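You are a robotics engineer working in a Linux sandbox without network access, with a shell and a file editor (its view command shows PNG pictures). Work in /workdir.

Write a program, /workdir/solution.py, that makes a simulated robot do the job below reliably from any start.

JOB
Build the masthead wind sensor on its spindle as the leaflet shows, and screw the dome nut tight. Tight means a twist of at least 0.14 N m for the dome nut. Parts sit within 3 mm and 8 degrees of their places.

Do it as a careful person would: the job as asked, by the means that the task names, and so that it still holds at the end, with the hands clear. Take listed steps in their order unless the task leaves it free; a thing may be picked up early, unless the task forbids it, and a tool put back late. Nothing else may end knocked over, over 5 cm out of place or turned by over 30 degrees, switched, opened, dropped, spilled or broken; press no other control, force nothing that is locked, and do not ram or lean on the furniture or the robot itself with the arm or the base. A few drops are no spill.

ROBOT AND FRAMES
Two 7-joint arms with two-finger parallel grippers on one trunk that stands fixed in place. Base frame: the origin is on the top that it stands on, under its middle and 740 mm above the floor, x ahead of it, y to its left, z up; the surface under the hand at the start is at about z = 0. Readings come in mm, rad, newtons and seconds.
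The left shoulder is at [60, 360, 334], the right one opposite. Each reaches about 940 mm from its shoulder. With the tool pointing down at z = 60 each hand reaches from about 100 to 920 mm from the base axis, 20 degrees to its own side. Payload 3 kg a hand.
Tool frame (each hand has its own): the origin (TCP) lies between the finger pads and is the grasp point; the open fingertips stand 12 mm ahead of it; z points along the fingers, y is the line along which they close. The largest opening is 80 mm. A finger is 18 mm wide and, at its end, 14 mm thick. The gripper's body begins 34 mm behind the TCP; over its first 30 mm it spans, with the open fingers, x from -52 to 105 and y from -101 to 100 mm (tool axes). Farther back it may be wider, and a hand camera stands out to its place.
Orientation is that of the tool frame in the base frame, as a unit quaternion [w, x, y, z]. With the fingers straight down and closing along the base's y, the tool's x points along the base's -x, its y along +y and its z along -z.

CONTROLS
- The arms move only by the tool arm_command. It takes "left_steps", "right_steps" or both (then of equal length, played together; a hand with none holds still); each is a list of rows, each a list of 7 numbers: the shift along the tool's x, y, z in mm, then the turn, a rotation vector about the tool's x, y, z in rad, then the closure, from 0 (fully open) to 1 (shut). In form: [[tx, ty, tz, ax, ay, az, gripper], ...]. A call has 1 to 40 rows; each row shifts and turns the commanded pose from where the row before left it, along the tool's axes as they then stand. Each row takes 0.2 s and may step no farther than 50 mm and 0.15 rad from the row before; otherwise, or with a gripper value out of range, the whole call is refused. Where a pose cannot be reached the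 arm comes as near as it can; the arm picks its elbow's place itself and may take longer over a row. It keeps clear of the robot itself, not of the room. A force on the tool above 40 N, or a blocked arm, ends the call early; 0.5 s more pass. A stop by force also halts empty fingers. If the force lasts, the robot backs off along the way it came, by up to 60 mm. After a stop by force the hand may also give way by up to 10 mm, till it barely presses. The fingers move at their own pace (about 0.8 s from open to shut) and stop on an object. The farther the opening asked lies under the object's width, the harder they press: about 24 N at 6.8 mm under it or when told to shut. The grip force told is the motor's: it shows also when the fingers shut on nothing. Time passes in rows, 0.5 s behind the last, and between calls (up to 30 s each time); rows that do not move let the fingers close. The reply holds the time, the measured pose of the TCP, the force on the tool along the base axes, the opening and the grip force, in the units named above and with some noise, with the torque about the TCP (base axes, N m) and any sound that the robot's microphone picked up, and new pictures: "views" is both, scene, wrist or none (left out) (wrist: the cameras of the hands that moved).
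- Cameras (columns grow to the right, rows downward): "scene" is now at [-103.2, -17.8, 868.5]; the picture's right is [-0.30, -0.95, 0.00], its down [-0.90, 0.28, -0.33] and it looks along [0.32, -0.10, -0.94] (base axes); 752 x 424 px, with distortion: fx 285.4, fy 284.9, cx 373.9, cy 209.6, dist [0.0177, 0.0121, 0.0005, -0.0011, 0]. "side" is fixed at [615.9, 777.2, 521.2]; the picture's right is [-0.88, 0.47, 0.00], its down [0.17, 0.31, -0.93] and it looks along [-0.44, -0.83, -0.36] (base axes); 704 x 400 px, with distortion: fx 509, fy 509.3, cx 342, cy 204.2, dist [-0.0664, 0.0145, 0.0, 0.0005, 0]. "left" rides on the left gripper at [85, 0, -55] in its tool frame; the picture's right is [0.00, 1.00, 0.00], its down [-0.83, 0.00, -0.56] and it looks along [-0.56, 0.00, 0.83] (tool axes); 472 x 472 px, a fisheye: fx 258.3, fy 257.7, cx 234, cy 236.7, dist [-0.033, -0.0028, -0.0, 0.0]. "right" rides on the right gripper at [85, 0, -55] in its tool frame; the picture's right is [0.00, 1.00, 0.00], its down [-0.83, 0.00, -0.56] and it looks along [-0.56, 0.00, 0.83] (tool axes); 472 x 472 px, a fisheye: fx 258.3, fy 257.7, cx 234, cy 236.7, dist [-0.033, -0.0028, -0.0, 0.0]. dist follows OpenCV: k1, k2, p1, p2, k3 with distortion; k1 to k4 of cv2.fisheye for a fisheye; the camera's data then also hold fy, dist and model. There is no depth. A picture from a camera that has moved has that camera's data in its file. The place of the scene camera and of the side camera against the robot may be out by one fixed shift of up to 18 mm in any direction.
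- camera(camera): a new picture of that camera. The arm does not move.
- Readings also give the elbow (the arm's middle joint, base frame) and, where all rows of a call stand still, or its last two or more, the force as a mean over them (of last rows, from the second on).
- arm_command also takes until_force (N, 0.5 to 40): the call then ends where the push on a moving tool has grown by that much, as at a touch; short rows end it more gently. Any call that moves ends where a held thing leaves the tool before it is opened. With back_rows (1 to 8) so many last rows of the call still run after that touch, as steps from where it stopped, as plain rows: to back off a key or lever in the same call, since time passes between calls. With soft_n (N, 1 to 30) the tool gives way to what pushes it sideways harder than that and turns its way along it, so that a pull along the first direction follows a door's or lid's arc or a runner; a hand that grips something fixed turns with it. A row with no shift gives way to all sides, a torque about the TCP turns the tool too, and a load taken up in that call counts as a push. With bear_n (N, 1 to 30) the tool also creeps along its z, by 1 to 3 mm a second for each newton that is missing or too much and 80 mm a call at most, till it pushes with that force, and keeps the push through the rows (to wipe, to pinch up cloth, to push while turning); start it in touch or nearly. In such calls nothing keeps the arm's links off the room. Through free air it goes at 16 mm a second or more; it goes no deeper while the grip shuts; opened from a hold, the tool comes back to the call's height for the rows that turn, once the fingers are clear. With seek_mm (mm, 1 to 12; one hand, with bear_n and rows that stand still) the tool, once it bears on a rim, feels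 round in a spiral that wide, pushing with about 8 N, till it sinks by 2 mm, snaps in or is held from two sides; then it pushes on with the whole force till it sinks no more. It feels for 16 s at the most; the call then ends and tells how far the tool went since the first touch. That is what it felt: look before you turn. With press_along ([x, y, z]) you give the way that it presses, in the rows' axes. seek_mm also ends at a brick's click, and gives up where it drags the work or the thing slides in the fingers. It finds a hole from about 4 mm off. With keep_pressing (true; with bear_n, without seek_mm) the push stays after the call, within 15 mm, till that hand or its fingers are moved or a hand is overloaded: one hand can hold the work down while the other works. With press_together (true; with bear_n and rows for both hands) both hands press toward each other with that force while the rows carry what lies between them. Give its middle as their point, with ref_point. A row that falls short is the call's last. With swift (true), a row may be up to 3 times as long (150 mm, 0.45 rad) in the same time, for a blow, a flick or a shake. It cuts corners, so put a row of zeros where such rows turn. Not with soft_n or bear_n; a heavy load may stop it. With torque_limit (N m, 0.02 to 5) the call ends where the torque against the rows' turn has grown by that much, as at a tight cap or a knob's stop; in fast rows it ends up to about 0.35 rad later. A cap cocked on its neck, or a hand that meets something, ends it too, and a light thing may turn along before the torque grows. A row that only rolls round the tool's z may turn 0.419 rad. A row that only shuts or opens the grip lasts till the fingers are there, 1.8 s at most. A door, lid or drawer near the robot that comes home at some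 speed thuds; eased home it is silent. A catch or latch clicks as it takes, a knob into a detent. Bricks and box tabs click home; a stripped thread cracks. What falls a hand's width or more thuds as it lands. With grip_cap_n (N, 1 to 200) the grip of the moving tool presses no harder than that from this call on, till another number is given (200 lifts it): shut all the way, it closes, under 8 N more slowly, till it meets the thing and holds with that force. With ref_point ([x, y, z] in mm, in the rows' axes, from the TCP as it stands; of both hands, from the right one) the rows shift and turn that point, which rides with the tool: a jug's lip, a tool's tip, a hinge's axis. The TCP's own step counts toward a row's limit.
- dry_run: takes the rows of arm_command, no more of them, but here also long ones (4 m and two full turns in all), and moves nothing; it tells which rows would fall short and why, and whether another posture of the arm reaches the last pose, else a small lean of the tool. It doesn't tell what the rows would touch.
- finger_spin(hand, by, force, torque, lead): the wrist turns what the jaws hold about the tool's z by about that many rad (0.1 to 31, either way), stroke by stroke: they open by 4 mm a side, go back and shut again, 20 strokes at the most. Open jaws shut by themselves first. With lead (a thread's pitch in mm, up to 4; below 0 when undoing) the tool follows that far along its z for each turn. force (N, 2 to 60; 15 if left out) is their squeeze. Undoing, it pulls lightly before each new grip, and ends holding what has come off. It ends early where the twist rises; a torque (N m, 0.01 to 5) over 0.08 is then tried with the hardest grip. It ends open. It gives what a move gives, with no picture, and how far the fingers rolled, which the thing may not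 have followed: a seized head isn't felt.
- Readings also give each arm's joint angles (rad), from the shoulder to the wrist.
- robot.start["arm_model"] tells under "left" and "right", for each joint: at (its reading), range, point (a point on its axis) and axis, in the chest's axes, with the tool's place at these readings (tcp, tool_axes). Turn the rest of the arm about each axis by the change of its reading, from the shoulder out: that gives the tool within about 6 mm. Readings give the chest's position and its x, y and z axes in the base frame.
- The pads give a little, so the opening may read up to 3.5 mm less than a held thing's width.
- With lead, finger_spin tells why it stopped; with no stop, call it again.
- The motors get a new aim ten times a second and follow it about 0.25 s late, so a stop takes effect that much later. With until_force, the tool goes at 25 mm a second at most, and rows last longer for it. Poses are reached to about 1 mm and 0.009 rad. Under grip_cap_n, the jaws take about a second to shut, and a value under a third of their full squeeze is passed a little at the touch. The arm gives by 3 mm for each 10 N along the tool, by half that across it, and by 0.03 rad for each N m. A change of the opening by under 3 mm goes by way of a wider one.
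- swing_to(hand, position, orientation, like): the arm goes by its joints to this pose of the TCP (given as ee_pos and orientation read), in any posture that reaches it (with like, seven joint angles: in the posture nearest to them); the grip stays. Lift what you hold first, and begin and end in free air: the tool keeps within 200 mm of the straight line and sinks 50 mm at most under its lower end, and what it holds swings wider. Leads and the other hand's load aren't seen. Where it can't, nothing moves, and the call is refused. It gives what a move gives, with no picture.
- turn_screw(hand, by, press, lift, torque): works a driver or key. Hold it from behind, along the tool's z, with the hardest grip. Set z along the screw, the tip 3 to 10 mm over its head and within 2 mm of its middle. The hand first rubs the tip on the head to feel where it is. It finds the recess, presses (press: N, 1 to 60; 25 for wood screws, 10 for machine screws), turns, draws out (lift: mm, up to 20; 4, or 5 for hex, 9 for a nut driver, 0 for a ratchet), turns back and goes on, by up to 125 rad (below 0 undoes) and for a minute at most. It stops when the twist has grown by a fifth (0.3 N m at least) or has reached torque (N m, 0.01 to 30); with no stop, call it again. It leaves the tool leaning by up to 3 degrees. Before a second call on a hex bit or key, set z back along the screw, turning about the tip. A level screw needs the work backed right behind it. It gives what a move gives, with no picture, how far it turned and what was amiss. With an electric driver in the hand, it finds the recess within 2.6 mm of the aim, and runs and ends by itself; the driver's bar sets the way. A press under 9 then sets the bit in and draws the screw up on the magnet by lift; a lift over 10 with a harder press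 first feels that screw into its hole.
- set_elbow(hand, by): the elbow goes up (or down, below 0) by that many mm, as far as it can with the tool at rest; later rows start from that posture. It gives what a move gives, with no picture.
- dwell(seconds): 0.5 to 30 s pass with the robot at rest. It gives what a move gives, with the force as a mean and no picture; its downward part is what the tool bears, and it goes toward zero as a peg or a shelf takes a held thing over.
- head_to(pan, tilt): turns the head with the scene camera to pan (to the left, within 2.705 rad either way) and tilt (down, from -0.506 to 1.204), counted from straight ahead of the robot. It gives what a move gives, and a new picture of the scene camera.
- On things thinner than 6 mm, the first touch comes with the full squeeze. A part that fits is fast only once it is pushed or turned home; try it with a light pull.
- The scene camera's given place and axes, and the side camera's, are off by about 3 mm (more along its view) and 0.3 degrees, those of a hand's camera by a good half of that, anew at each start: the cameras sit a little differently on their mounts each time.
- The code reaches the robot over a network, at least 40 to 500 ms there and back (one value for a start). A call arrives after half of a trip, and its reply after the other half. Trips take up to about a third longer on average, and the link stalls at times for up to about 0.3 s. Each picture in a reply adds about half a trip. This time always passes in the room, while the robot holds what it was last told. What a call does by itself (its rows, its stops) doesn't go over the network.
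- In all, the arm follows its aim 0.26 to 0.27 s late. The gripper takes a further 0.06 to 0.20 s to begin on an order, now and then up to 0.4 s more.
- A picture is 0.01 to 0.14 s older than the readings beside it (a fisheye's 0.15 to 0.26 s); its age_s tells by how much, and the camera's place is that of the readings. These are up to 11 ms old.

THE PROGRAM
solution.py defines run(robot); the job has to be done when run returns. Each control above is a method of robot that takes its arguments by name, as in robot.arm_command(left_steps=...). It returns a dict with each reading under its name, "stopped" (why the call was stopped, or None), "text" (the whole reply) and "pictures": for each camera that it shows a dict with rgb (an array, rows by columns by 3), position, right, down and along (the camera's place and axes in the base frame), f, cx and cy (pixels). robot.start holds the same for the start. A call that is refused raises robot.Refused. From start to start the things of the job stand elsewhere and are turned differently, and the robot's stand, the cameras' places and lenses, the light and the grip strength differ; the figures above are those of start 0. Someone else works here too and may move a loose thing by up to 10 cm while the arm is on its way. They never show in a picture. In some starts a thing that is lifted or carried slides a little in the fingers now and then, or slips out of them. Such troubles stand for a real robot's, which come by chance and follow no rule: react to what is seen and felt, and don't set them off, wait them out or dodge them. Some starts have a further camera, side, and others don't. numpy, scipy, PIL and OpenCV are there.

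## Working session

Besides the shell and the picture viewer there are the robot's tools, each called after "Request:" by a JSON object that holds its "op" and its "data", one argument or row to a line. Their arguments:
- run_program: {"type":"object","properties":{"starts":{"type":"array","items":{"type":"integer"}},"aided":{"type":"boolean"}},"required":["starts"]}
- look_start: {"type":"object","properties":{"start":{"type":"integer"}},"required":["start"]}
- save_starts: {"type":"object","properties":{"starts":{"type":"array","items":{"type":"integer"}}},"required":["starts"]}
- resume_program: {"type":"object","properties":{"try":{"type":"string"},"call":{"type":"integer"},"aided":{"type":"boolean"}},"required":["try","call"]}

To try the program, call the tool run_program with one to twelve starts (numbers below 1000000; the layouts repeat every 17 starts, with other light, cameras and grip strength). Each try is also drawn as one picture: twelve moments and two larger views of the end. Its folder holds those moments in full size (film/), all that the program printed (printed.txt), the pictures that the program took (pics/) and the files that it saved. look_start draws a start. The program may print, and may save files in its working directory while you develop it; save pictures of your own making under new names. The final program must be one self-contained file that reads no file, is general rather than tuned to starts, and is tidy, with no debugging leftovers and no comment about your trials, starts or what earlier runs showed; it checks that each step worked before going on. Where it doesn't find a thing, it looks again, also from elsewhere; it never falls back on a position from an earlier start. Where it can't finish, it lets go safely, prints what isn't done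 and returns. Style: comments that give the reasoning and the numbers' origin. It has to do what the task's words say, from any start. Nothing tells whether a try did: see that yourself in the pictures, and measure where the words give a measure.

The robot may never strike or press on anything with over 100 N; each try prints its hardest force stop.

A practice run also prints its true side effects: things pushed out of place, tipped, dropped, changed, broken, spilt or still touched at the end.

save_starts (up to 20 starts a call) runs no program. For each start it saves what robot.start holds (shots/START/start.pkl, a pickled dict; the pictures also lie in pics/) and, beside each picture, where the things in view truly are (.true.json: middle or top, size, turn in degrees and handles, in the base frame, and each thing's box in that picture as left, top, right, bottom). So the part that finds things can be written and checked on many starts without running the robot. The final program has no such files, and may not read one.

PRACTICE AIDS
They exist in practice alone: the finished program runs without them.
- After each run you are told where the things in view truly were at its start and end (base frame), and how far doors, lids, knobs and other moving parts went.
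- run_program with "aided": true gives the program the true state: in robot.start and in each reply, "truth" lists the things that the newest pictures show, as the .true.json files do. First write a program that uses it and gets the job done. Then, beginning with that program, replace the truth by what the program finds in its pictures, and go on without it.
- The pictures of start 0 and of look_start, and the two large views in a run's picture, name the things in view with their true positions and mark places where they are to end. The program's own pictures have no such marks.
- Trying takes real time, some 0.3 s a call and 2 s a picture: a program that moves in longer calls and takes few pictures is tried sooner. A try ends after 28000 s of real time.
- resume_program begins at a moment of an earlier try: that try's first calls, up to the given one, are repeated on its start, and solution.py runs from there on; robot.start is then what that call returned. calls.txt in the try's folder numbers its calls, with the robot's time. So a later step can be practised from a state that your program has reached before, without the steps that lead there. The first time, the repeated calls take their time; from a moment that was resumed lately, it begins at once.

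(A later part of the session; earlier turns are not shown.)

```bash
cd /workdir; cat src/f_hands.py
```

```text
# ---------------------------------------------------------------------------------------------
# Grasps, and plans for taking a part up and bringing it somewhere
# ---------------------------------------------------------------------------------------------
HOVER = 45.          # mm over a grasp: the part is then in the middle of the hand's picture
PLAY = 5.            # mm between each open finger and the part; a part's place is known to about 1 mm
SQUEEZE = 2.         # mm by which a margin may be broken, slowly and by feel, where nothing else will do
SHOVE = 60.          # mm that a part is pushed: more than the fingers need beside it
STANDOFF = 170.      # mm that a hand backs away from a hand-over before it may swing freely


class Grasp(collections.namedtuple('Grasp', 'T width cost final skew', defaults=[0])):
    """T is the tool's pose in the part's frame. A part can be mounted only from a `final` grasp.
    With `skew` the fingers come down at a slant to a bar, and turn it by so many degrees as they shut."""

    @property
    def opening(self):
        return self.width / np.cos(rad(self.skew)) + 24 * abs(np.tan(rad(self.skew))) + 2 * PLAY


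# One end of a carry: the arm holds the part, which is at pose T. It comes straight from, and goes
# back to, the place in free air that the shift `away` leads to; there it has posture q.
Station = collections.namedtuple('Station', 'cost arm grasp T away q')
# Where the two stations are of different arms, the part changes hands at the meeting.
Plan = collections.namedtuple('Plan', 'pick setting meeting')


def fingertip_depth(lean):
    """The fingers end 12 mm ahead of the TCP and are 18 mm wide."""
    return 12 * abs(np.cos(rad(lean))) + 9 * abs(np.sin(rad(lean)))


def astride(x, tips, lean, flip, roll=0):
    """The fingers on both sides of a part's bar at x, down to the height `tips`."""
    height = tips + fingertip_depth(lean)
    return about((0, 0, 3.6), turn(EX, roll)) @ shift(x + (height - 3.6) * np.tan(rad(lean)), 0, height) @ turn(EY, lean) @ turn(EZ, flip) @ DOWN


def end_to_end(rest, front, rear, lean, flip):
    """The fingers on two points of a part that rests so, their tips 1.5 mm over the bench."""
    front, rear = apply(rest, [front, rear])[:, :2]
    T = shift(*(front + rear) / 2, 1.5 + fingertip_depth(lean)) @ turn(EZ, heading(front - rear) + 90) @ turn(EY, lean) @ turn(EZ, flip) @ DOWN
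    return Grasp(inv(rest) @ T, norm(front - rear), 2 + abs(lean) / 40, False)


def grasp_choices(kind):
    flips = (0, 180)
    if kind == 'cup arm':
        # It is mounted from above by its bar. It lies with that side sideways, so one hand takes it
        # across the cup's rim and passes it to the other.
        def rim(side, height, roll, lean, flip):
            return shift(*CUP_MIDDLE) @ turn(EX, -90 * side) @ turn(EZ, roll) @ up(height) @ turn(EY, lean) @ turn(EZ, flip) @ DOWN

        # Where there is no room beside the cup, it is taken end to end and moved first.
        rest, rears = RESTS[kind][0], np.array([(-4.4, 3.6, 4), (-4.4, 3.6, -14)])
        fronts = CUP_MIDDLE + CUP_RADIUS * unit(((CUP_MIDDLE - rears) @ rest[:2, :3].T) @ rest[:2, :3])
        return ([end_to_end(rest, *ends, lean, flip) for ends in zip(fronts, rears) for lean in (0, 18, -18) for flip in flips]
                + [Grasp(astride(10, 1, lean, flip), 7.4, abs(lean) / 30, True) for lean in (0, -10, -20) for flip in flips]
                + [Grasp(rim(side, 2.5 if side > 0 else 1 + fingertip_depth(lean), roll, lean, flip), 2 * CUP_RADIUS, abs(roll) / 40 + abs(lean - 14) / 60, False)
                   for side in (1, -1) for roll in (0, 15, -15, 30, -30, 45, -45) for lean in (0, 14, 28) for flip in flips])
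    if kind == 'nose weight':
        # By the bar close to the peg, the fingertips just over the hub's deck. Lying on its side, it
        # is taken end to end or by the round weight, which leaves the bar to the other hand.
        return ([Grasp(astride(x, 1, lean, flip), 8., abs(lean) / 30 + flip / 400 + (14 - x) / 8, True)
                 for x in (14, 10) for lean in (0, 12, 25, -10, -20) for flip in flips]
                + [Grasp(about((14, 0, 3.6), turn(RESTS[kind][0][2, :3], skew)) @ astride(14, -2, lean - 16.5, flip), 8., 2 + abs(skew) / 20, False, skew)
                   for skew in (25, -25, 50, -50) for lean in (0, 13, -13, 25, -25) for flip in flips]
                + [end_to_end(rest, (52.3, 0, 3.5), (-4.4, 0, 3.5), lean, flip)
                   for rest in RESTS[kind][1:] for lean in (0, 15, -15, 30, -30, 45, -45) for flip in flips]
                + [Grasp(astride(37, -2, lean, flip, roll), 14.5, 1 + abs(lean) / 40, False)
                   for roll in (0, 79, -79, 90, -90) for lean in (0, 15, 30, 45, -20) for flip in flips]
                + [Grasp(astride(16, 0.6, lean, flip, roll), 7.2, 1 + abs(lean) / 40, False)
                   for roll in (79, -79, 90, -90, 105, -105) for lean in (0, -15, -30) for flip in flips])
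    if kind == 'tail fin':
        # Astride the bar, as near to the peg as the rack allows; by the blade if the arms get no nearer.
        return ([Grasp(astride(x, -5, lean, flip), 8., abs(lean) / 30 + flip / 400 + (x - 25) / 30, True)
                 for x in (25, 40, 55) for lean in (0, 12, 24, -12) for flip in flips]
                + [Grasp(astride(90, 0, lean, flip), 2.4, 3 + abs(lean) / 40, True) for lean in (0, 20, 40) for flip in flips]
                + [Grasp(astride(x, 0.6, lean, flip, roll), 7., abs(lean) / 40, False)
                   for x in (25, 58) for roll in (90, -90) for lean in (0, 15, -15) for flip in flips])
    # Round parts are held across their drum. The two lowest sit so far down the spindle that it
    # would meet the palm; leaning by 42 degrees lets it pass between the palm and the camera. The
    # nut is held high, so that the fingers stay over the cups while they turn it.
    drum = SHAPES[kind].solids[0].corners
    best = {'cup hub': 0, 'dome nut': 0}.get(kind, 42)
    holds = [(lean, 6.5 if kind == 'dome nut' and lean == 0 else 1.8) for lean in (0, 20, 35, 42, 58, -25, -42, -58, 90, -90, 122, -122, 138, -138, 180)]
    grasps = []
    for lean, tips in holds + [(-30, 5.), (-33, 8.)] + [(lean, 8.) for lean in (35, 42, 50) if kind in SOCKETS]:
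        depth = tips + fingertip_depth(lean)
        height = depth if abs(lean) <= 90 else drum[:, 2].max() - depth
        final = lean == 0 if kind == 'dome nut' else best * 0.8 <= lean < 60
        cost = min(abs(lean - best) / 40, 0.6) + 0.7 * (tips == 8)
        grasps += [Grasp(turn(EZ, a) @ up(height) @ DOWN @ turn(EY, lean), 2 * drum[:, 0].max(), cost, final) for a in range(0, 360, 10)]
    return grasps


@functools.cache
def grasps_of(kind):
    """The choices in which the opened hand stays clear of the part itself."""
    room, high = Room(), up(1000)
    room.put(kind, apply(high, SHAPES[kind].cloud), 1.5)
    return [g for g in grasp_choices(kind) if room.hand_gap(high @ g.T, g.opening, far=1.)[0] > 0]


def hands_fit(giver, taker, margin=4.):
    """Whether the taker's hand stays clear of the giver's, open or shut, as it comes in along its
    fingers and the giver then leaves along its own."""
    room, high = Room(), up(1000)
    room.put('hand', apply(high @ giver.T, np.vstack([box_cloud(*np.c_[m - h, m + h], 5) for opening in (giver.width, giver.opening)
                                                      for m, h in zip(*hand_boxes(opening))])), margin)
    coming = [taker.T @ up(-d) for d in (0, 12, 25, 50)]
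    leaving = [shift(*giver.T[:3, 2] * d) @ taker.T for d in (0, 12, 25, 50)]
    return all(room.hand_gap(high @ np.array(T), opening, far=1.).min() > 0
               for T, opening in ((leaving, taker.width), (coming, taker.opening)))


class Planner(Watcher):
    def __init__(self, robot):
        super().__init__(robot)
        self.reserved = {}      # for each hub, the points that its arms will take up

    def stroke(self, arm, q, *poses):
        """The postures along straight rows from posture q through the poses, if they are clear."""
        path = arm.follow(q, poses)
        return path if path is not None and self.arm_gap(arm, path, True).min() > 0 else None

    def stations(self, part, grasps, places, rise=None, touched=None, arms=None):
        """The ways to hold the part at these places, which are (pose, cost); the cheapest first. With
        `rise` the hand comes straight down by so many mm; on the bench it may also come along its
        fingers. `touched` names a thing that the fingertips come close to."""
        ways = [(g, T, cost, (rise or HOVER) * EZ) for g in grasps for T, cost in places if (T @ g.T)[2, 2] < -0.5]
        if rise is None and part.kind != 'tail fin':
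            ways += [(g, T, cost + 0.5, -HOVER * (T @ g.T)[:3, 2]) for g, T, cost, _ in ways if (T @ g.T)[2, 2] > -0.95]
        tools, away = np.array([T @ g.T for g, T, *_ in ways]).reshape(-1, 4, 4), np.array([shift(*way[3]) for way in ways]).reshape(-1, 4, 4)
        gap = np.full(len(ways), 8.)
        for opening in {g.opening for g in grasps}:
            i = [k for k, way in enumerate(ways) if way[0].opening == opening]
            for share in np.linspace(0, 1, int((rise or HOVER) / 15) + 1):
                moved = (np.eye(4) + share * (away[i] - np.eye(4))) @ tools[i]
                gap[i] = np.minimum(gap[i], self.room.hand_gap(moved, opening, (part.name, touched), 8.))
                i = [k for k in i if gap[k] > -SQUEEZE]
        free, found = np.flatnonzero(gap > -SQUEEZE), []
        for arm in (arms or self.arms) if len(free) else ():
            for k, q, cost in zip(free, *self.postures(arm, away[free] @ tools[free], True)):
                grasp, T, extra, _ = ways[k]
                tight, across = (8 - gap[k]) / 8 + 1.5 * max(0, -gap[k]), max(0, -arm.side * T[1, 3]) / 300
                found.append(Station(cost + extra + grasp.cost + tight + across, arm, grasp, T, away[k], q))
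        return sorted((s for s in found if np.isfinite(s.cost)), key=lambda s: s.cost)

    def works(self, station):
        return self.stroke(station.arm, station.q, station.T @ station.grasp.T) is not None

    def carry(self, picks, settings):
        """The best pick and setting that one hand can do in one grasp."""
        pairs = [(p, s) for p in picks for s in settings if p.arm is s.arm and p.grasp is s.grasp]
        pairs.sort(key=lambda pair: pair[0].cost + pair[1].cost + 0.15 * np.abs(pair[0].q - pair[1].q).max())
        return next((Plan(*pair, None) for pair in pairs[:40] if self.works(pair[0]) and self.works(pair[1])), None)

    def meeting(self, giver, given, taker, taken):
        """Where in the air the part can change hands: the giver's station, and the taker's posture
        at its standoff. The hands come from their own sides and, as far as they can, from above."""
        left, right = [g.T[:3, 2] for g in ((given, taken) if giver is self.left else (taken, given))]
        y = unit(right - left)
        z = unit(-left - right) if angle(left, right) < 170 else unit(np.cross(y, given.T[:3, 1]))
        upright = pose([np.cross(y, z), y, z]) @ shift(*-given.T[:3, 3])
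        wishes = self.random.uniform((200, -200, 150, -35, -80, -50), (480, 200, 300, 35, 30, 50), (400, 6))
        poses = np.array([shift(*w[:3]) @ turn(EZ, w[5]) @ turn(EX, w[3]) @ turn(EY, w[4]) @ upright for w in wishes])
        for grasp in (given, taken):
            for back in (0, STANDOFF / 2, STANDOFF):
                poses = poses[self.room.hand_gap(poses @ grasp.T @ up(-back), 60, far=21., floor=CRUISE) > 20]
        for batch in np.array_split(poses, len(poses) // 40 + 1)[:4] if len(poses) else ():
            (q1, cost1), (q2, cost2) = self.postures(giver, batch @ given.T, True), self.postures(taker, batch @ taken.T, True)
            cost = cost1 + cost2 + batch[:, 2, 3] / 150     # low, in case it should fall
            for k in [k for k in np.argsort(cost)[:8] if np.isfinite(cost[k])]:
                out = self.stroke(giver, q1[k], batch[k] @ given.T @ up(-STANDOFF))
                back = self.stroke(taker, q2[k], batch[k] @ taken.T @ up(-STANDOFF))
                if out is not None and back is not None and min(giver.gap_beside(out, q2[k]), taker.gap_beside(back, q1[k])) > 0:
                    return Station(cost[k], giver, given, batch[k], np.eye(4), q1[k]), back[-1]
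        return None

    def relay(self, picks, settings):
        """The best pick and setting by different hands, and their meeting."""
        pairs, fits, failed = [], {}, 0
        for arm in self.arms:
            pairs += [(p, s) for p in [p for p in picks if p.arm is arm and not p.grasp.skew][:40] for s in [s for s in settings if s.arm is not arm][:150]]
        for pick, setting in sorted(pairs, key=lambda pair: pair[0].cost + pair[1].cost):
            key = id(pick.grasp), id(setting.grasp)
            if key not in fits:
                fits[key] = hands_fit(pick.grasp, setting.grasp)
            if fits[key] and failed < 6 and self.works(pick) and self.works(setting):
                meeting = self.meeting(pick.arm, pick.grasp, setting.arm, setting.grasp)
                if meeting:
                    return Plan(pick, setting, meeting)
                failed += 1
        return None

    def spare_places(self, part, rests):
        """(pose, cost) for laying the part down out of the way, within easy reach. The open fingers
        need room from everything; the hand's body, 103 mm to each side, only from what is tall.
        The poses are 3 mm high, for fingertips that stand out beyond the part; the rest is done by touch."""
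        spots = np.array([(x, y, 10.) for x in range(260, 561, 30) for y in range(-420, 421, 30)])
        points, _, tree = self.room.cloud((part.name,))
        tall = np.vstack([points[points[:, 2] > 35], *self.reserved.values()])
        room, headroom = tree.query(spots)[0], cKDTree(tall[:, :2]).query(spots[:, :2])[0]
        cost = np.maximum(0, 90 - room) / 25 + np.maximum(0, 140 - headroom) / 25 + norm(spots - (360, 0, 10), axis=1) / 200
        spots, cost, places = spots[room > 55], cost[room > 55], []
        for _ in range(min(4, len(spots))):
            k = cost.argmin()
            places += [(shift(*spots[k, :2], 3) @ turn(EZ, a) @ rest, cost[k] + extra) for rest, extra in rests for a in range(0, 360, 60)]
            cost = cost + 5 * (norm(spots - spots[k], axis=1) < 100)
        return places

    def plan_shove(self, part):
        """Where no grasp fits, the fingertips can still push the part toward open bench.
        Returns the station behind the part and the shift of the push, or None."""
        cloud, middle = apply(part.T, part.shape.cloud), part.middle * (1, 1, 0)
        _, margins, tree = self.room.cloud((part.name,))

        def room(points):
            d, j = tree.query(points)
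            return (d - margins[j]).min()
        starts = []
        for a in range(0, 360, 15):
            frame = shift(*middle) @ turn(EZ, a)
            if all(room(cloud + d * frame[:3, 0]) > min(room(cloud), 1) - 1 for d in (8, 20, 40, SHOVE)):
                local = apply(inv(frame), cloud)
                behind = local[np.abs(local[:, 1]) < 24, 0].min() - 17
                end = middle + SHOVE * frame[:3, 0]
                cost = max(0, 110 - room(end[None] + 20 * EZ)) / 12 + max(0, norm((end - (360, 0, 0)) * (2, 1, 0)) - 360) / 12
                starts += [(frame @ shift(behind, 0, h), cost + h / 5) for h in (0, 5)]      # on the bench, or on the base plate
        # Pushing with the back of a finger, the hand has to start 8 mm farther off.
        holds = [Grasp(shift(-8 * (abs(a) > 45), 0, 1.5 + fingertip_depth(lean)) @ turn(EZ, a) @ turn(EY, lean) @ turn(EZ, flip) @ DOWN, 0., abs(a) / 60 + abs(lean) / 60, False)
                 for a in (0, 25, -25, 90) for lean in (0, 25, -25) for flip in (0, 180)]
        for start in self.stations(part, holds, starts, HOVER)[:30]:
            push, tool = shift(*start.T[:3, 0] * (SHOVE + 8)), start.T @ start.grasp.T
            way = [up(h) @ shift(*push[:3, 3] * share) @ tool for share, h in ((0, 0), (0.3, 0), (0.6, 0), (1, 0), (1, HOVER / 2), (1, HOVER))]
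            if self.room.hand_gap(np.array(way), 2 * PLAY, (part.name,)).min() > -SQUEEZE and self.stroke(start.arm, start.q, *way) is not None:
                return start, push
        return None
```

```bash
cd /workdir; cat src/g_carry.py
```

```text
# ---------------------------------------------------------------------------------------------
# Taking parts up, passing them from hand to hand, and laying them down
# ---------------------------------------------------------------------------------------------
GUARD = 8.          # N: ends a move that should meet nothing, far above the force's noise of 0.5 N
BAR = 10.           # mm: what is held narrower than this is held by flat sides
SEEN = 0.4          # the edge score of a thing in a close picture: 0.55 and more if it is there, under 0.3 if not


def squared(held):
    """Flat pads turn a bar square to themselves and take it into their middle."""
    face = max((s * held[:3, k] for k in (1, 2) for s in (1, -1)), key=lambda v: v[1])
    held = swivel(face, EY) @ held
    return shift(0, -apply(held, (0, 0, 3.6))[1], 0) @ held


class Handler(Planner):
    def reach(self, arm, q, T):
        if not self.travel(arm, q, T):
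            raise Setback(f'no free way for the {arm.name} arm')

    def back_out(self, arm):
        self.glide(arm, arm.exit, step=15)
        arm.exit = None

    def shut_on(self, arm, part, T, grasp):
        """Close the fingers on the part, which is at pose T, and check that they have it."""
        self.grip(arm, 0)
        print('shut', arm.name, part.name, arm.opening, grasp.width, grasp.skew)  #D
        # The pads give by up to 3.5 mm. Shutting at a slant, they may catch the thick part next to the bar.
        if not grasp.width - 3.5 < arm.opening < grasp.width + (10 if grasp.skew else 2):
            self.grip(arm, grasp.opening)
            raise Setback(f'the fingers did not close on the {part.name} as planned')
        arm.part, arm.held, arm.width = part, squared(inv(arm.T) @ T) if grasp.width < BAR else inv(arm.T) @ T, arm.opening
        self.set_part(part, None)

    def let_go(self, arm):
        part, arm.part = arm.part, None
        self.set_part(part, arm.T @ arm.held)
        part.sure = False
        self.grip(arm, arm.width + 2 * PLAY)

    def measure_held(self, arm, views):
        """Fit the held part anew; returns by how much it was off (mm, degrees). The pads keep it
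        in the middle, but it can slide along them and pivot between them."""
        shape, T, blockers, axes = arm.part.shape, arm.T @ arm.held, self.blockers(), arm.T[:3, :3]
        sigma = (3, 0.01, 3, 0.01, 8, 0.01) if arm.width < BAR else (3, 1, 3, 3, 8, 3)
        found, score = fit(shape, T, views, sigma, COARSE + FINE, blockers, axes=axes)
        if score < 0.6 or apart(T, found, shape.mid)[0] > 2:
            slid = [arm.T @ shift(x, 0, z) @ turn(EY, a) @ arm.held for a in (0, 15, -15, 35, -35) for x, z in ((0, 0), (6, 0), (-6, 0), (0, 6))]
            other, its_score = best_fit(shape, slid, views, sigma, blockers, axes=axes)
            if evidence(shape, other, views, blockers) > 1.1 * evidence(shape, found, views, blockers):
                found, score = other, its_score
        print('held', arm.part.name, len(views), diff(inv(arm.T) @ found, arm.held), round(score, 2)); snap(self, 'held', views, [(shape, found)])  #D
        if score < SEEN:
            raise Setback(f'the {arm.part.name} is not seen in the hand')
        arm.held = inv(arm.T) @ found
        return apart(T, found, shape.mid)

    def take(self, part, pick):
        arm, grasp = pick.arm, pick.grasp
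        self.park(arm.other)
        self.grip(arm, grasp.opening)
        self.reach(arm, pick.q, pick.away @ pick.T @ grasp.T)
        # The part may have been moved since it was last seen; and only from here is it seen exactly.
        part.sure, views = False, self.pictures(arm)
        T, score = fit(part.shape, part.T, views, (4, 4, 0.5, 2, 2, 6), COARSE + FINE, self.blockers(part))
        print('hover', part.name, arm.name, diff(T, part.T), round(score, 2)); snap(self, 'hover', views, [(part.shape, T)])  #D
        if score < SEEN + 0.05 or apart(T, part.T, part.shape.mid)[0] > 5:
            raise Setback(f'the {part.name} is not where it was')
        self.set_part(part, T)
        # The fit mustn't take the fingertips into the bench.
        goal = up(max(0, (pick.T @ grasp.T)[2, 3] - (T @ grasp.T)[2, 3])) @ T @ grasp.T
        arm.exit = pick.away @ goal
        self.glide(arm, arm.exit)
        self.move(arm, goal, step=5, until_force=6)
        if apart(arm.T, goal)[0] > 2.5:
            arm.shunned.append(pick.q)
            raise Setback(f'the hand was held up on its way to the {part.name}')
        self.shut_on(arm, part, about(goal[:3, 3], turn(EZ, grasp.skew)) @ T, grasp)

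    def hand_over(self, part, station, standoff, grasp):
        giver, taker = station.arm, station.arm.other
        self.reach(giver, station.q, station.T @ station.grasp.T)
        self.grip(taker, grasp.opening)
        self.room.put(part.name, apply(giver.T @ giver.held, part.shape.cloud), 10)
        self.reach(taker, standoff, station.T @ grasp.T @ up(-STANDOFF))
        taker.exit = taker.aim
        self.glide(taker, giver.T @ giver.held @ grasp.T @ up(-45), until_force=GUARD)
        self.measure_held(giver, self.pictures(giver, taker))
        # If it has slid, the hands may no longer fit together as planned, but at another slant.
        options = sorted((g for g in grasps_of(part.kind) if g.final and g.width == grasp.width and apart(g.T, grasp.T)[1] < 25),
                         key=lambda g: sum(apart(g.T, grasp.T)))
        grasp = next((g for g in options if hands_fit(station.grasp._replace(T=inv(giver.held)), g, 1.)), None)
        if grasp is None:
            raise Setback(f'the {part.name} sits too badly in the fingers to be passed on')
        self.glide(taker, giver.T @ giver.held @ grasp.T @ up(-35), until_force=GUARD)
        if not self.move(taker, giver.T @ giver.held @ grasp.T, step=5, until_force=4):
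            raise Setback('the hands met on their way to each other')
        self.feel(giver)
        self.shut_on(taker, part, giver.T @ giver.held, grasp)
        giver.part, giver.exit, taker.exit = None, giver.aim @ up(-STANDOFF), None
        self.grip(giver, giver.width + 2 * PLAY)
        self.back_out(giver)

    def fetch(self, part, plan):
        """Bring the part into the hand and the grasp in which it is to be set down."""
        self.take(part, plan.pick)
        self.back_out(plan.pick.arm)
        if plan.meeting:
            self.hand_over(part, *plan.meeting, plan.setting.grasp)

    def set_down(self, setting):
        arm, part = setting.arm, setting.arm.part
        self.park(arm.other)
        self.reach(arm, setting.q, setting.away @ setting.T @ setting.grasp.T)
        arm.exit = arm.aim
        lowest = apply(arm.aim @ arm.held, part.shape.corners)[:, 2].min()
        self.move(arm, up(-lowest - 2) @ arm.aim, step=5, until_force=3)
        self.let_go(arm)
        self.back_out(arm)

    def lay_down(self, arm):
        """Free the hand on open bench: in the way the part usually lies, or else as it hangs."""
        part, grasp = arm.part, Grasp(inv(arm.held), arm.width, 0., False)
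        self.room.forget(part.name)
        rests = [(rest, k / 2) for k, rest in enumerate(RESTS[part.kind]) if (part.kind, k) != ('tail fin', 0)]
        rests.append((lying(part.shape, pose((DOWN @ arm.held)[:3, :3])), 2))
        for height in (0, 8):       # where it has slid, the fingertips may stand out farther beyond it
            settings = self.stations(part, [grasp], self.spare_places(part, [(up(height) @ T, c) for T, c in rests]), HOVER, arms=[arm])
            for setting in filter(self.works, settings[:10]):
                return self.set_down(setting)
        raise Setback(f'no place to lay the {part.name} down')

    def shove(self, part, start, push):
        arm, tool = start.arm, start.T @ start.grasp.T
        self.park(arm.other)
        self.grip(arm, 2 * PLAY)
        self.reach(arm, start.q, start.away @ tool)
        arm.exit, part.sure = arm.aim, False
        self.move(arm, tool, step=5, until_force=5)
        if apart(arm.T, tool)[0] > 2.5:
            arm.shunned.append(start.q)
            raise Setback(f'the fingers did not get behind the {part.name}')
        self.move(arm, push @ tool, step=5, until_force=8)
        self.set_part(part, shift(*(arm.T - tool)[:2, 3], 0) @ part.T)
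        arm.exit = start.away @ arm.aim
        self.back_out(arm)

    def locate(self, part):
        """Look for the part round where it was last known, and then over the whole bench."""
        if part.T is not None:
            self.set_part(part, laid_flat(part.kind, part.T) if part.middle[2] > 45 else part.T)
        if part.T is None or not self.inspect(part):
            self.search(self.loose_parts())
            if part.T is None or not self.inspect(part):
                raise Setback(f'the {part.name} is not to be found')
        return True
```

```bash
cd /workdir; cat src/h_job.py
```

```text
# ---------------------------------------------------------------------------------------------
# The job. The leaflet's order is that of KIT. Seen from above it has the fin to the robot's left,
# the nose to its right, and one cup arm toward it.
# ---------------------------------------------------------------------------------------------
# Heights of the round parts' undersides; the nut's when it is screwed down on the cup hub's boss.
SEATS = {'vane hub': HOUSING_TOP, 'spacer collar': HOUSING_TOP + HUB_HEIGHT,
         'cup hub': HOUSING_TOP + HUB_HEIGHT + COLLAR_HEIGHT, 'dome nut': 136.5}
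THREAD = 8.5            # mm over its seat, 3 mm under the spindle's top, the nut meets its thread
NUT_HOLD = 18.5         # the TCP over its underside: the fingertips then just clear the cups
PITCH = 1.25            # mm that the nut sinks in a turn
TWIST = 0.28            # N m: twice what the job asks, since the wrist reads it only to 0.03
HUB_OF = {'nose weight': 'vane hub', 'tail fin': 'vane hub', 'cup arm': 'cup hub'}


def socket_pose(hub, k):
    """The pose of an arm in socket k, on its hub. The peg bottoms with the bar 1 mm over the deck."""
    return turn(EZ, 360 * k / SOCKETS[hub.kind]) @ shift(SOCKET_RADIUS, 0, HUB_DECK + 1)


def nearest(poses, T):
    return min(poses, key=lambda other: apart(other, T))


def cheapest_grasps(stations, count):
    return list({id(s.grasp): s.grasp for s in stations}.values())[:count]


class Builder(Handler):
    def __init__(self, robot):
        super().__init__(robot)
        self.headings = {'vane hub': 90, 'cup hub': 180}        # of the fin, and of one cup arm
        self.twist = None                                       # with which the nut was tightened

    # -- where things go ----------------------------------------------------------------------
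    def seat_of(self, kind, yaw):
        return shift(*self.base[:2, 3], SEATS[kind]) @ turn(EZ, yaw)

    def arms_on(self, hub):
        return [p for p in self.parts.values() if p.mounted and p.hub is hub]

    def free_sockets(self, part):
        hub = self.parts[HUB_OF[part.kind]]
        return [hub.T @ socket_pose(hub, k) for k in set(range(SOCKETS[hub.kind])) - {p.socket for p in self.arms_on(hub)}]

    def seats_for(self, part):
        """The poses in which the part counts as mounted. A round part does at any heading."""
        return self.free_sockets(part) if part.kind in HUB_OF else [self.seat_of(part.kind, 0 if part.T is None else heading(part.T[:3, 0]))]

    def places_for(self, part):
        """The (pose, cost) in which the part may be mounted."""
        if part.kind in SOCKETS:
            return [(self.seat_of(part.kind, self.headings[part.kind] + a), 0) for a in range(0, 360, 360 // SOCKETS[part.kind])]
        if part.kind in ROUND:
            return [(up(THREAD * (part.kind == 'dome nut')) @ self.seat_of(part.kind, a), 0) for a in range(0, 360, 40)]
        free = self.free_sockets(part)
        if part.kind == 'nose weight':
            free = [max(free, key=lambda T: abs(wrap(heading(T[:3, 0]) - self.headings['vane hub'])))]
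        return [(T, 0) for T in free]

    def on_spindle(self, part):
        return part.T is not None and part.T[2, 3] > HOUSING_TOP - 5 and norm((part.T - self.base)[:2, 3]) < 30

    def settings(self, part, places, grasps=None, arms=None):
        """The ways to come straight down to these places, from where the part is 25 mm clear of the spindle's top."""
        rise = SPINDLE_TOP + 25 - apply(places[0][0], part.shape.corners)[:, 2].min()
        grasps = [g for g in grasps_of(part.kind) if g.final] if grasps is None else grasps
        return self.stations(part, grasps, places, rise, HUB_OF.get(part.kind), arms)

    def picks(self, part):
        lie = [(part.T, 0)]
        return self.settings(part, lie) if self.on_spindle(part) else self.stations(part, grasps_of(part.kind), lie)

    def plan_mount(self, part):
        picks, places = self.picks(part), self.places_for(part)
        # An upright round part can be put down and taken anew; the others may have to change hands.
        if part.kind in ROUND and part.T[2, 2] > 0.8:
            return self.carry(picks, self.settings(part, places, cheapest_grasps([p for p in picks if p.grasp.final], 24)))
        settings = self.settings(part, places)
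        return self.carry(picks, settings) or self.relay(picks, settings)

    def plan_aside(self, part):
        """A plan to move the part to open bench: if possible to lie there in its usual way, even if it must change hands for that."""
        picks, rests = self.picks(part), RESTS[part.kind][part.kind == 'tail fin':]     # the fin doesn't go back into its rack
        if not picks:
            return None
        held, usual = cheapest_grasps(picks, 8), self.spare_places(part, [(rests[0], 0)])
        others = [(rest, 0) for rest in rests[1:]] + [(lying(part.shape, pose(part.T[:3, :3])), 1)]
        return (self.carry(picks, self.stations(part, held, usual, HOVER))
                or self.relay(picks, self.stations(part, [g for g in grasps_of(part.kind) if g.final], usual, HOVER))
                or self.carry(picks, self.stations(part, held, self.spare_places(part, others), HOVER)))

    def hemmed_in(self, part):
        """Whether the arms that are mounted before this part will bar the hands' way to it."""
        earlier = KIT[:KIT.index(part.name)]
        if 'nose weight' not in earlier or norm(part.middle - self.base[:3, 3]) > 280:
            return False
        self.room.put('rotors', np.vstack([points for hub, points in self.reserved.items() if hub in earlier]), 4)
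        free = any(self.works(pick) for pick in self.picks(part)[:10] if pick.cost < 4)
        self.room.forget('rotors')
        return not free

    def choose_heading(self):
        """The vane turns freely. It is built as the leaflet has it, unless no hand could bring the
        long fin from its rack into a socket on that side."""
        hub, nose, fin = (self.parts[name] for name in KIT[:3])
        lie, wish = (hub.T, nose.T), self.headings['vane hub']
        for off in (0, -20, 20, -40, 40, -70, 70, 180, -110, 110, 0):
            self.headings['vane hub'] = wish + off
            for part in (hub, nose):
                self.record(part, self.places_for(part)[0][0])
            plan = self.plan_mount(fin)
            for part, T in zip((hub, nose), lie):
                part.mounted = False
                self.set_part(part, T)
            if plan:
                break

    def reserve(self):
        """The vane is reckoned to turn by 15 degrees while it is built, the cup wheel by any angle."""
        vane = [(kind, self.headings['vane hub'] + a + off) for kind, a in (('nose weight', 180), ('tail fin', 0)) for off in (-15, 0, 15)]
        for hub, arms in (('vane hub', vane), ('cup hub', [('cup arm', a) for a in range(0, 360, 30)])):
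            self.reserved[hub] = np.vstack([apply(self.seat_of(hub, a) @ socket_pose(self.parts[hub], 0), SHAPES[kind].cloud[::2]) for kind, a in arms])

    def record(self, part, T):
        """Note the part as mounted at pose T."""
        part.mounted = True
        self.set_part(part, T)
        if part.kind in HUB_OF:
            hub = part.hub = self.parts[HUB_OF[part.kind]]
            part.seated = inv(hub.T) @ T
            part.socket = min(range(SOCKETS[hub.kind]), key=lambda k: apart(socket_pose(hub, k), part.seated)[0])

    # -- measuring on the spindle -------------------------------------------------------------
    def measure_rotors(self, views):
        """The hubs turn freely, at any touch. Each is fitted together with the arms that it carries."""
        held = [(a.part.shape, a.T @ a.held) for a in self.arms if a.part]
        for hub in (self.parts[kind] for kind in SOCKETS if self.parts[kind].mounted):
            arms, yaw, sigma = self.arms_on(hub), heading(hub.T[:3, 0]), (0.3, 0.3, 0.5, 0.3, 0.3, 5)
            shape = Shape(*hub.shape.solids, *[solid.moved(p.seated) for p in arms for solid in p.shape.solids])
            shape.mid, blockers = hub.shape.mid, self.blockers(hub, *arms) + held
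            T, score = fit(shape, self.seat_of(hub.kind, yaw), views, sigma, COARSE + FINE, blockers)
            if score < 0.55 or not arms:
                turns = np.arange(0, 360 if arms else 360 / SOCKETS[hub.kind], 10)
                turned, better = best_fit(shape, [self.seat_of(hub.kind, yaw + a) for a in turns], views, sigma, blockers, COARSE[1:])
                if better > score + 0.03:
                    T, score = turned, better
            print('rotor', hub.name, diff(T, hub.T), round(heading(T[:3, 0]), 1), round(score, 2))  #D
            if score > SEEN:
                self.set_part(hub, T)
                for p in arms:
                    self.set_part(p, T @ p.seated)

    def review(self, part, views):
        """Look for the part in its place. Seen there it is `sure`; seated within the job's 3 mm and 8 degrees, it is mounted."""
        part.mounted = False
        places = self.seats_for(part)
        T, score = best_fit(part.shape, [up(h) @ place for place in places for h in (0, 5, 10)], views, (1, 1, 3, 4, 4, 4), self.blockers(part))
        off, turned = min(apart(T, place) for place in places)
        print('placed', part.name, diff(T, nearest(places, T)), round(score, 2)); snap(self, 'placed', views, [(part.shape, T)])  #D
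        part.sure = score > SEEN
        if part.sure:
            self.set_part(part, T)
            if off < 2.5 and turned < 8:        # half a millimetre is left for the measurement
                self.record(part, T)

    def look_over(self, part):
        """Review the part in two pictures from the side, taken for that purpose."""
        point = self.seat_of(HUB_OF.get(part.kind, part.kind), 0)[:3, 3] + 15 * EZ
        views = self.close_ups(point, (28, 15), ('spindle', *(p.name for p in self.parts.values() if self.on_spindle(p))))
        self.measure_rotors(views)
        self.review(part, views)

    # -- mounting -----------------------------------------------------------------------------
    def approach(self, setting):
        """Hold the part over its place. The other hand's camera goes where it sees the part's foot
        past the working hand, at right angles to that hand's own camera; a bar is best seen from its side."""
        worker, part, T = setting.arm, setting.arm.part, setting.away @ setting.T
        point, tool = T[:3, 3], T @ setting.grasp.T
        keys, own = apply(T, part.shape.cloud[norm(part.shape.cloud, axis=1) < 25][::4]), (tool @ CAMERA)[:3, 3] - point

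        def rate(a, e, d, r):
            eye = (eye_pose(point, a, e, d, r) @ CAMERA)[:3, 3]
            return (4 * hand_hides(tool, worker.opening, eye, keys, 2).mean() + 3 * (1 - np.sin(rad(angle(eye - point, own))))
                    + d / 80 + abs(e - 25) / 40 + 2 * (part.kind in HUB_OF) * abs(unit(eye - point) @ T[:3, 0]))
        worker.exit = None
        self.park(worker.other)
        self.reach(worker, setting.q, tool)
        path = self.stroke(worker, worker.q, setting.T @ setting.grasp.T)
        if path is None:
            raise Setback(f'the {worker.name} arm cannot go down from this posture')
        worker.claim = np.vstack([path[::max(1, len(path) // 3)], path[-1]])
        self.room.put(part.name, np.vstack([apply(G, part.shape.cloud) for G in np.linspace(T, setting.T, 4)]), 10)
        found = self.vantage(worker.other, point, rate, (160, 210, 270, 340), ('spindle', part.name))
        self.room.forget(part.name)
        worker.claim = None
        if not found:
            raise Setback('no place to watch from')

    def lower(self, arm, place):
        """Lower the held part until it bears. If that is on a rim, it feels round for the way in. True if it gets there."""
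        def height():
            return (arm.T @ arm.held)[2, 3] - place[2, 3]
        # Over 5 N a bar begins to pivot in the fingers; a bore rubs on the spindle with as much.
        push = 5 if arm.part.kind in (*HUB_OF, 'dome nut') else 12
        self.move(arm, up(-3) @ place @ inv(arm.held), step=4, until_force=push - 1)
        print('down', arm.part.name, diff(arm.T @ arm.held, place), arm.force)  #D
        touch = height()
        if touch > 2:
            self.command(arm, [[0.] * 6 + [arm.closure]] * 4, bear_n=push, seek_mm=3, press_along=(-arm.T[2, :3]).tolist())
            arm.aim = arm.T
            if 2 < height() < touch - 2:        # it is in, but one such call goes only so far
                self.move(arm, up(-3 - height()) @ arm.aim, step=4, until_force=push - 1)
            print('sought', arm.part.name, diff(arm.T @ arm.held, place), arm.force)  #D
        return height() < 2.5

    def insert(self, part, setting):
        """Line the held part up over its place in both hands' pictures, and lower it into that place.
        It is measured well above it: lower down, black on black leaves no edges to go by."""
        arm = setting.arm
        self.approach(setting)
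        for _ in range(4):
            views, place = self.pictures(arm, arm.other), setting.T
            self.measure_held(arm, views)
            if part.kind in HUB_OF:
                self.measure_rotors(views)
                place = nearest(self.free_sockets(part), place)
            tool = place @ inv(arm.held)
            if part.kind == 'dome nut' and (angle(tool[:3, 2], -EZ) > 5 or norm((tool - place)[:2, 3]) > 2):
                raise Setback('the dome nut sits askew in the fingers')
            off, turned = apart(tool, setting.T @ setting.grasp.T)
            if off > 4 or turned > 7:       # it has slid, or the hub has turned: the way that was checked no longer holds
                anew = self.settings(part, self.places_for(part), [setting.grasp._replace(T=inv(arm.held))], [arm])
                setting = next(filter(self.works, anew[:10]), None)
                print('replanned', round(off, 1), round(turned, 1), setting is not None)  #D
                if setting is None:
                    raise Setback(f'the {part.name} cannot be mounted as it is held now')
                self.approach(setting)
                continue
            arm.exit = setting.away @ tool
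            self.glide(arm, arm.exit, until_force=GUARD)
            if self.lower(arm, place):
                return
            self.glide(arm, up(arm.exit[2, 3] - arm.aim[2, 3]) @ arm.aim, step=8)
        raise Setback(f'the {part.name} does not go into its place')

    def release(self, arm, part):
        """Let go, and check the part and its neighbours on the hub: the next ring will lock them in."""
        self.let_go(arm)
        self.back_out(arm)
        views = self.pictures(arm, arm.other)
        self.measure_rotors(views)
        for p in [part] + [p for p in self.parts.values() if p.mounted and part.kind in HUB_OF and HUB_OF.get(p.kind) == HUB_OF[part.kind]]:
            self.review(p, views)
            p.sure = p.mounted      # else it gets a closer look before it is touched

    def make_way(self, part):
        """The part can't be mounted from where it lies: move it, or the neighbour that bars the way."""
        mover, plan = part, self.plan_aside(part)
        near = [p for p in self.loose_parts() if p is not part and p.T is not None and norm(p.middle - part.middle) < 130]
        for other in sorted(near, key=lambda p: norm(p.middle - part.middle)) if plan is None else ():
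            self.room.forget(other.name)
            bars = self.plan_aside(part) is not None
            self.set_part(other, other.T)
            mover, plan = other, self.plan_aside(other) if bars else None
            if plan:
                break
        if plan:
            self.fetch(mover, plan)
            return self.set_down(plan.setting)
        plan = self.plan_shove(part) if part.kind != 'tail fin' else None
        if plan is None:
            part.sure = False
            raise Setback(f'no hand gets at the {part.name}')
        self.shove(part, *plan)

    def clear(self, part):
        """One step toward having the part where it can be taken up in its turn. True once it is."""
        if not part.sure:
            self.locate(part)
        if not self.hemmed_in(part):
            return True
        self.make_way(part)
        return False

    def take_in_place(self, part):
        pick = next(filter(self.works, self.picks(part)[:10]), None)
        if pick is None:
            part.sure = False
            raise Setback(f'no hand gets at the {part.name}')
        self.take(part, pick)
        return pick.arm

    def press_home(self, part, place):
        """A peg that is let go too early jams aslant in its socket: set it upright and lower it again."""
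        arm = self.take_in_place(part)
        self.move(arm, up((arm.T @ arm.held)[2, 3] - place[2, 3]) @ place @ inv(arm.held), spin=0.05, until_force=GUARD)
        if not self.lower(arm, place):
            raise Setback(f'the {part.name} does not go into its place')
        self.let_go(arm)
        self.back_out(arm)

    def mount(self, part):
        """One step toward mounting the part. True once it is mounted."""
        if not part.sure and (part.T is None or self.on_spindle(part)):
            self.look_over(part)
            if part.mounted:
                return True
        if not part.sure:
            self.locate(part)
        if self.on_spindle(part):
            if part.kind == 'dome nut':
                return True
            self.press_home(part, nearest(self.seats_for(part), part.T))
            return False
        plan = self.plan_mount(part)
        if plan is None:
            self.make_way(part)
            return False
        print('plan', part.name, plan.pick.arm.name, round(plan.pick.cost, 1), plan.setting.arm.name, round(plan.setting.cost, 1))  #D
        self.fetch(part, plan)
        self.insert(part, plan.setting)
        if part.kind != 'dome nut':
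            self.release(plan.setting.arm, part)
        return part.mounted or part.kind == 'dome nut'

    # -- the nut ------------------------------------------------------------------------------
    def run_down(self, arm):
        """Spin the nut until it binds. After each turn the hand is set square on the spindle again."""
        for _ in range(10):     # it takes 6 turns
            reply = self.note(self.robot.finger_spin(hand=arm.name, by=6.3, force=15, torque=0.2, lead=PITCH), arm)
            show(self, arm, 'spin'); print(reply['fingers rolled'], truth_of(self, 'dome nut'), truth_of(self, 'cup hub'), truth_of(self, 'vane hub'))  #D
            arm.closure = 1 - arm.opening / 80
            square = shift(*self.base[:2, 3], max(arm.T[2, 3], SEATS['dome nut'] + NUT_HOLD + 1)) @ turn(EZ, heading(-arm.T[:3, 0])) @ DOWN
            arm.exit = up(HOVER) @ square
            self.glide(arm, square)
            if reply['stopped']:
                return
        raise Setback('the dome nut does not bind')

    def tighten(self, arm):
        """Turn on by feel. The last of the turn adds up to 0.1 N m for each step of 1.5 degrees."""
        opening = arm.opening
        for _ in range(4):
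            if self.stroke(arm, arm.q, arm.aim @ turn(EZ, 30)) is None:
                self.glide(arm, arm.aim @ turn(EZ, -60))
            self.grip(arm, 0)
            twists = []
            while len(twists) < 20 and max(twists, default=0) < TWIST:
                self.move(arm, arm.aim @ turn(EZ, 1.5))
                twists.append(abs(arm.torque[2]))
            print('twists', twists, truth_of(self, 'dome nut'), truth_of(self, 'cup hub'), truth_of(self, 'vane hub'))  #D
            self.grip(arm, opening)
            if twists[-1] >= TWIST:
                return twists[-1]
        raise Setback('the dome nut does not get tight')

    def fasten(self, nut):
        """One step toward having the nut screwed down and tight. True once it is."""
        if not self.mount(nut):
            return False
        arm = next((a for a in self.arms if a.part is nut), None) or self.take_in_place(nut)
        self.robot.last and checkpoint(self, 'nut_on')  #D
        self.park(arm.other)
        arm.part, nut.mounted, nut.sure = None, False, False
        self.set_part(nut, up(THREAD / 2) @ self.seat_of(nut.kind, 0))
        self.run_down(arm)
        twist = self.tighten(arm)
        self.robot.last and checkpoint(self, 'tight')  #D
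        self.back_out(arm)
        self.look_over(nut)
        if nut.mounted:
            self.twist = twist
        return nut.mounted

    # -- the whole job ------------------------------------------------------------------------
    def recover(self):
        """Get both hands out of tight places, and free them. What is stuck fast is left where it is."""
        for arm in sorted(self.arms, key=lambda a: a.part is not None):
            arm.claim = None
            if arm.exit is not None:
                if arm.part and not self.move(arm, arm.exit, step=8, until_force=2 * GUARD):
                    self.let_go(arm)
                if arm.part is None:
                    self.grip(arm, max(arm.opening, min(arm.width, 80 * (1 - arm.closure)) + 2 * PLAY))
                    self.glide(arm, arm.exit, step=8, until_force=2 * GUARD)
                arm.exit = None
        for arm in self.arms:
            if arm.part:
                self.lay_down(arm)

    def persist(self, step, *args, tries=10):
        """Repeat the step until it returns true. After a setback, things are put in order first."""
        for _ in range(tries):
            try:
                self.recover()
                if step(*args):
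                    return True
            except (Setback, self.robot.Refused) as setback:
                print(f'Setback: {setback}.')
        return False

    def prepare(self):
        """Make sure of every part, and move those that the half-built sensor would bar the way to.
        What fails here isn't final: with fewer things on the bench it may still work in the part's turn."""
        for part in self.parts.values():
            self.persist(lambda: part.sure or self.locate(part), tries=2)
        if self.parts['tail fin'].sure:
            self.choose_heading()
        self.reserve()
        for part in self.parts.values():
            if part.T is not None:
                self.persist(self.clear, part, tries=5)
        self.robot.last and (checkpoint(self, 'prepared'), flush('prepared'))  #D

    def assemble(self):
        """Always the first part that is loose: one that was mounted may have been knocked out again."""
        for _ in range(2 * len(KIT)):
            part = self.loose_parts()[0]
            if part.kind == 'dome nut':
                return self.persist(self.fasten, part)
            if not self.persist(self.mount, part):
                break
            self.robot.last and (checkpoint(self, part.name.replace(' ', '')), flush(part.name.replace(' ', '')))  #D
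        return False

    def withdraw(self):
        for arm in self.arms:
            self.park(arm)
        return True


def run(robot):
    builder = Builder(robot)
    try:
        if builder.persist(builder.survey, tries=3):
            builder.robot.last and checkpoint(builder, 'survey')  #D
            builder.prepare()
            builder.assemble()
    finally:
        clear = builder.persist(builder.withdraw, tries=4)
    undone = ([f'mounting the {p.name}' for p in builder.loose_parts()]
              + ['tightening the dome nut'] * (builder.twist is None) + ['taking the hands away'] * (not clear))
    print('Not done: ' + ', '.join(undone) if undone else f'The sensor is built; the dome nut is tight at {builder.twist:.2f} N m.')
```

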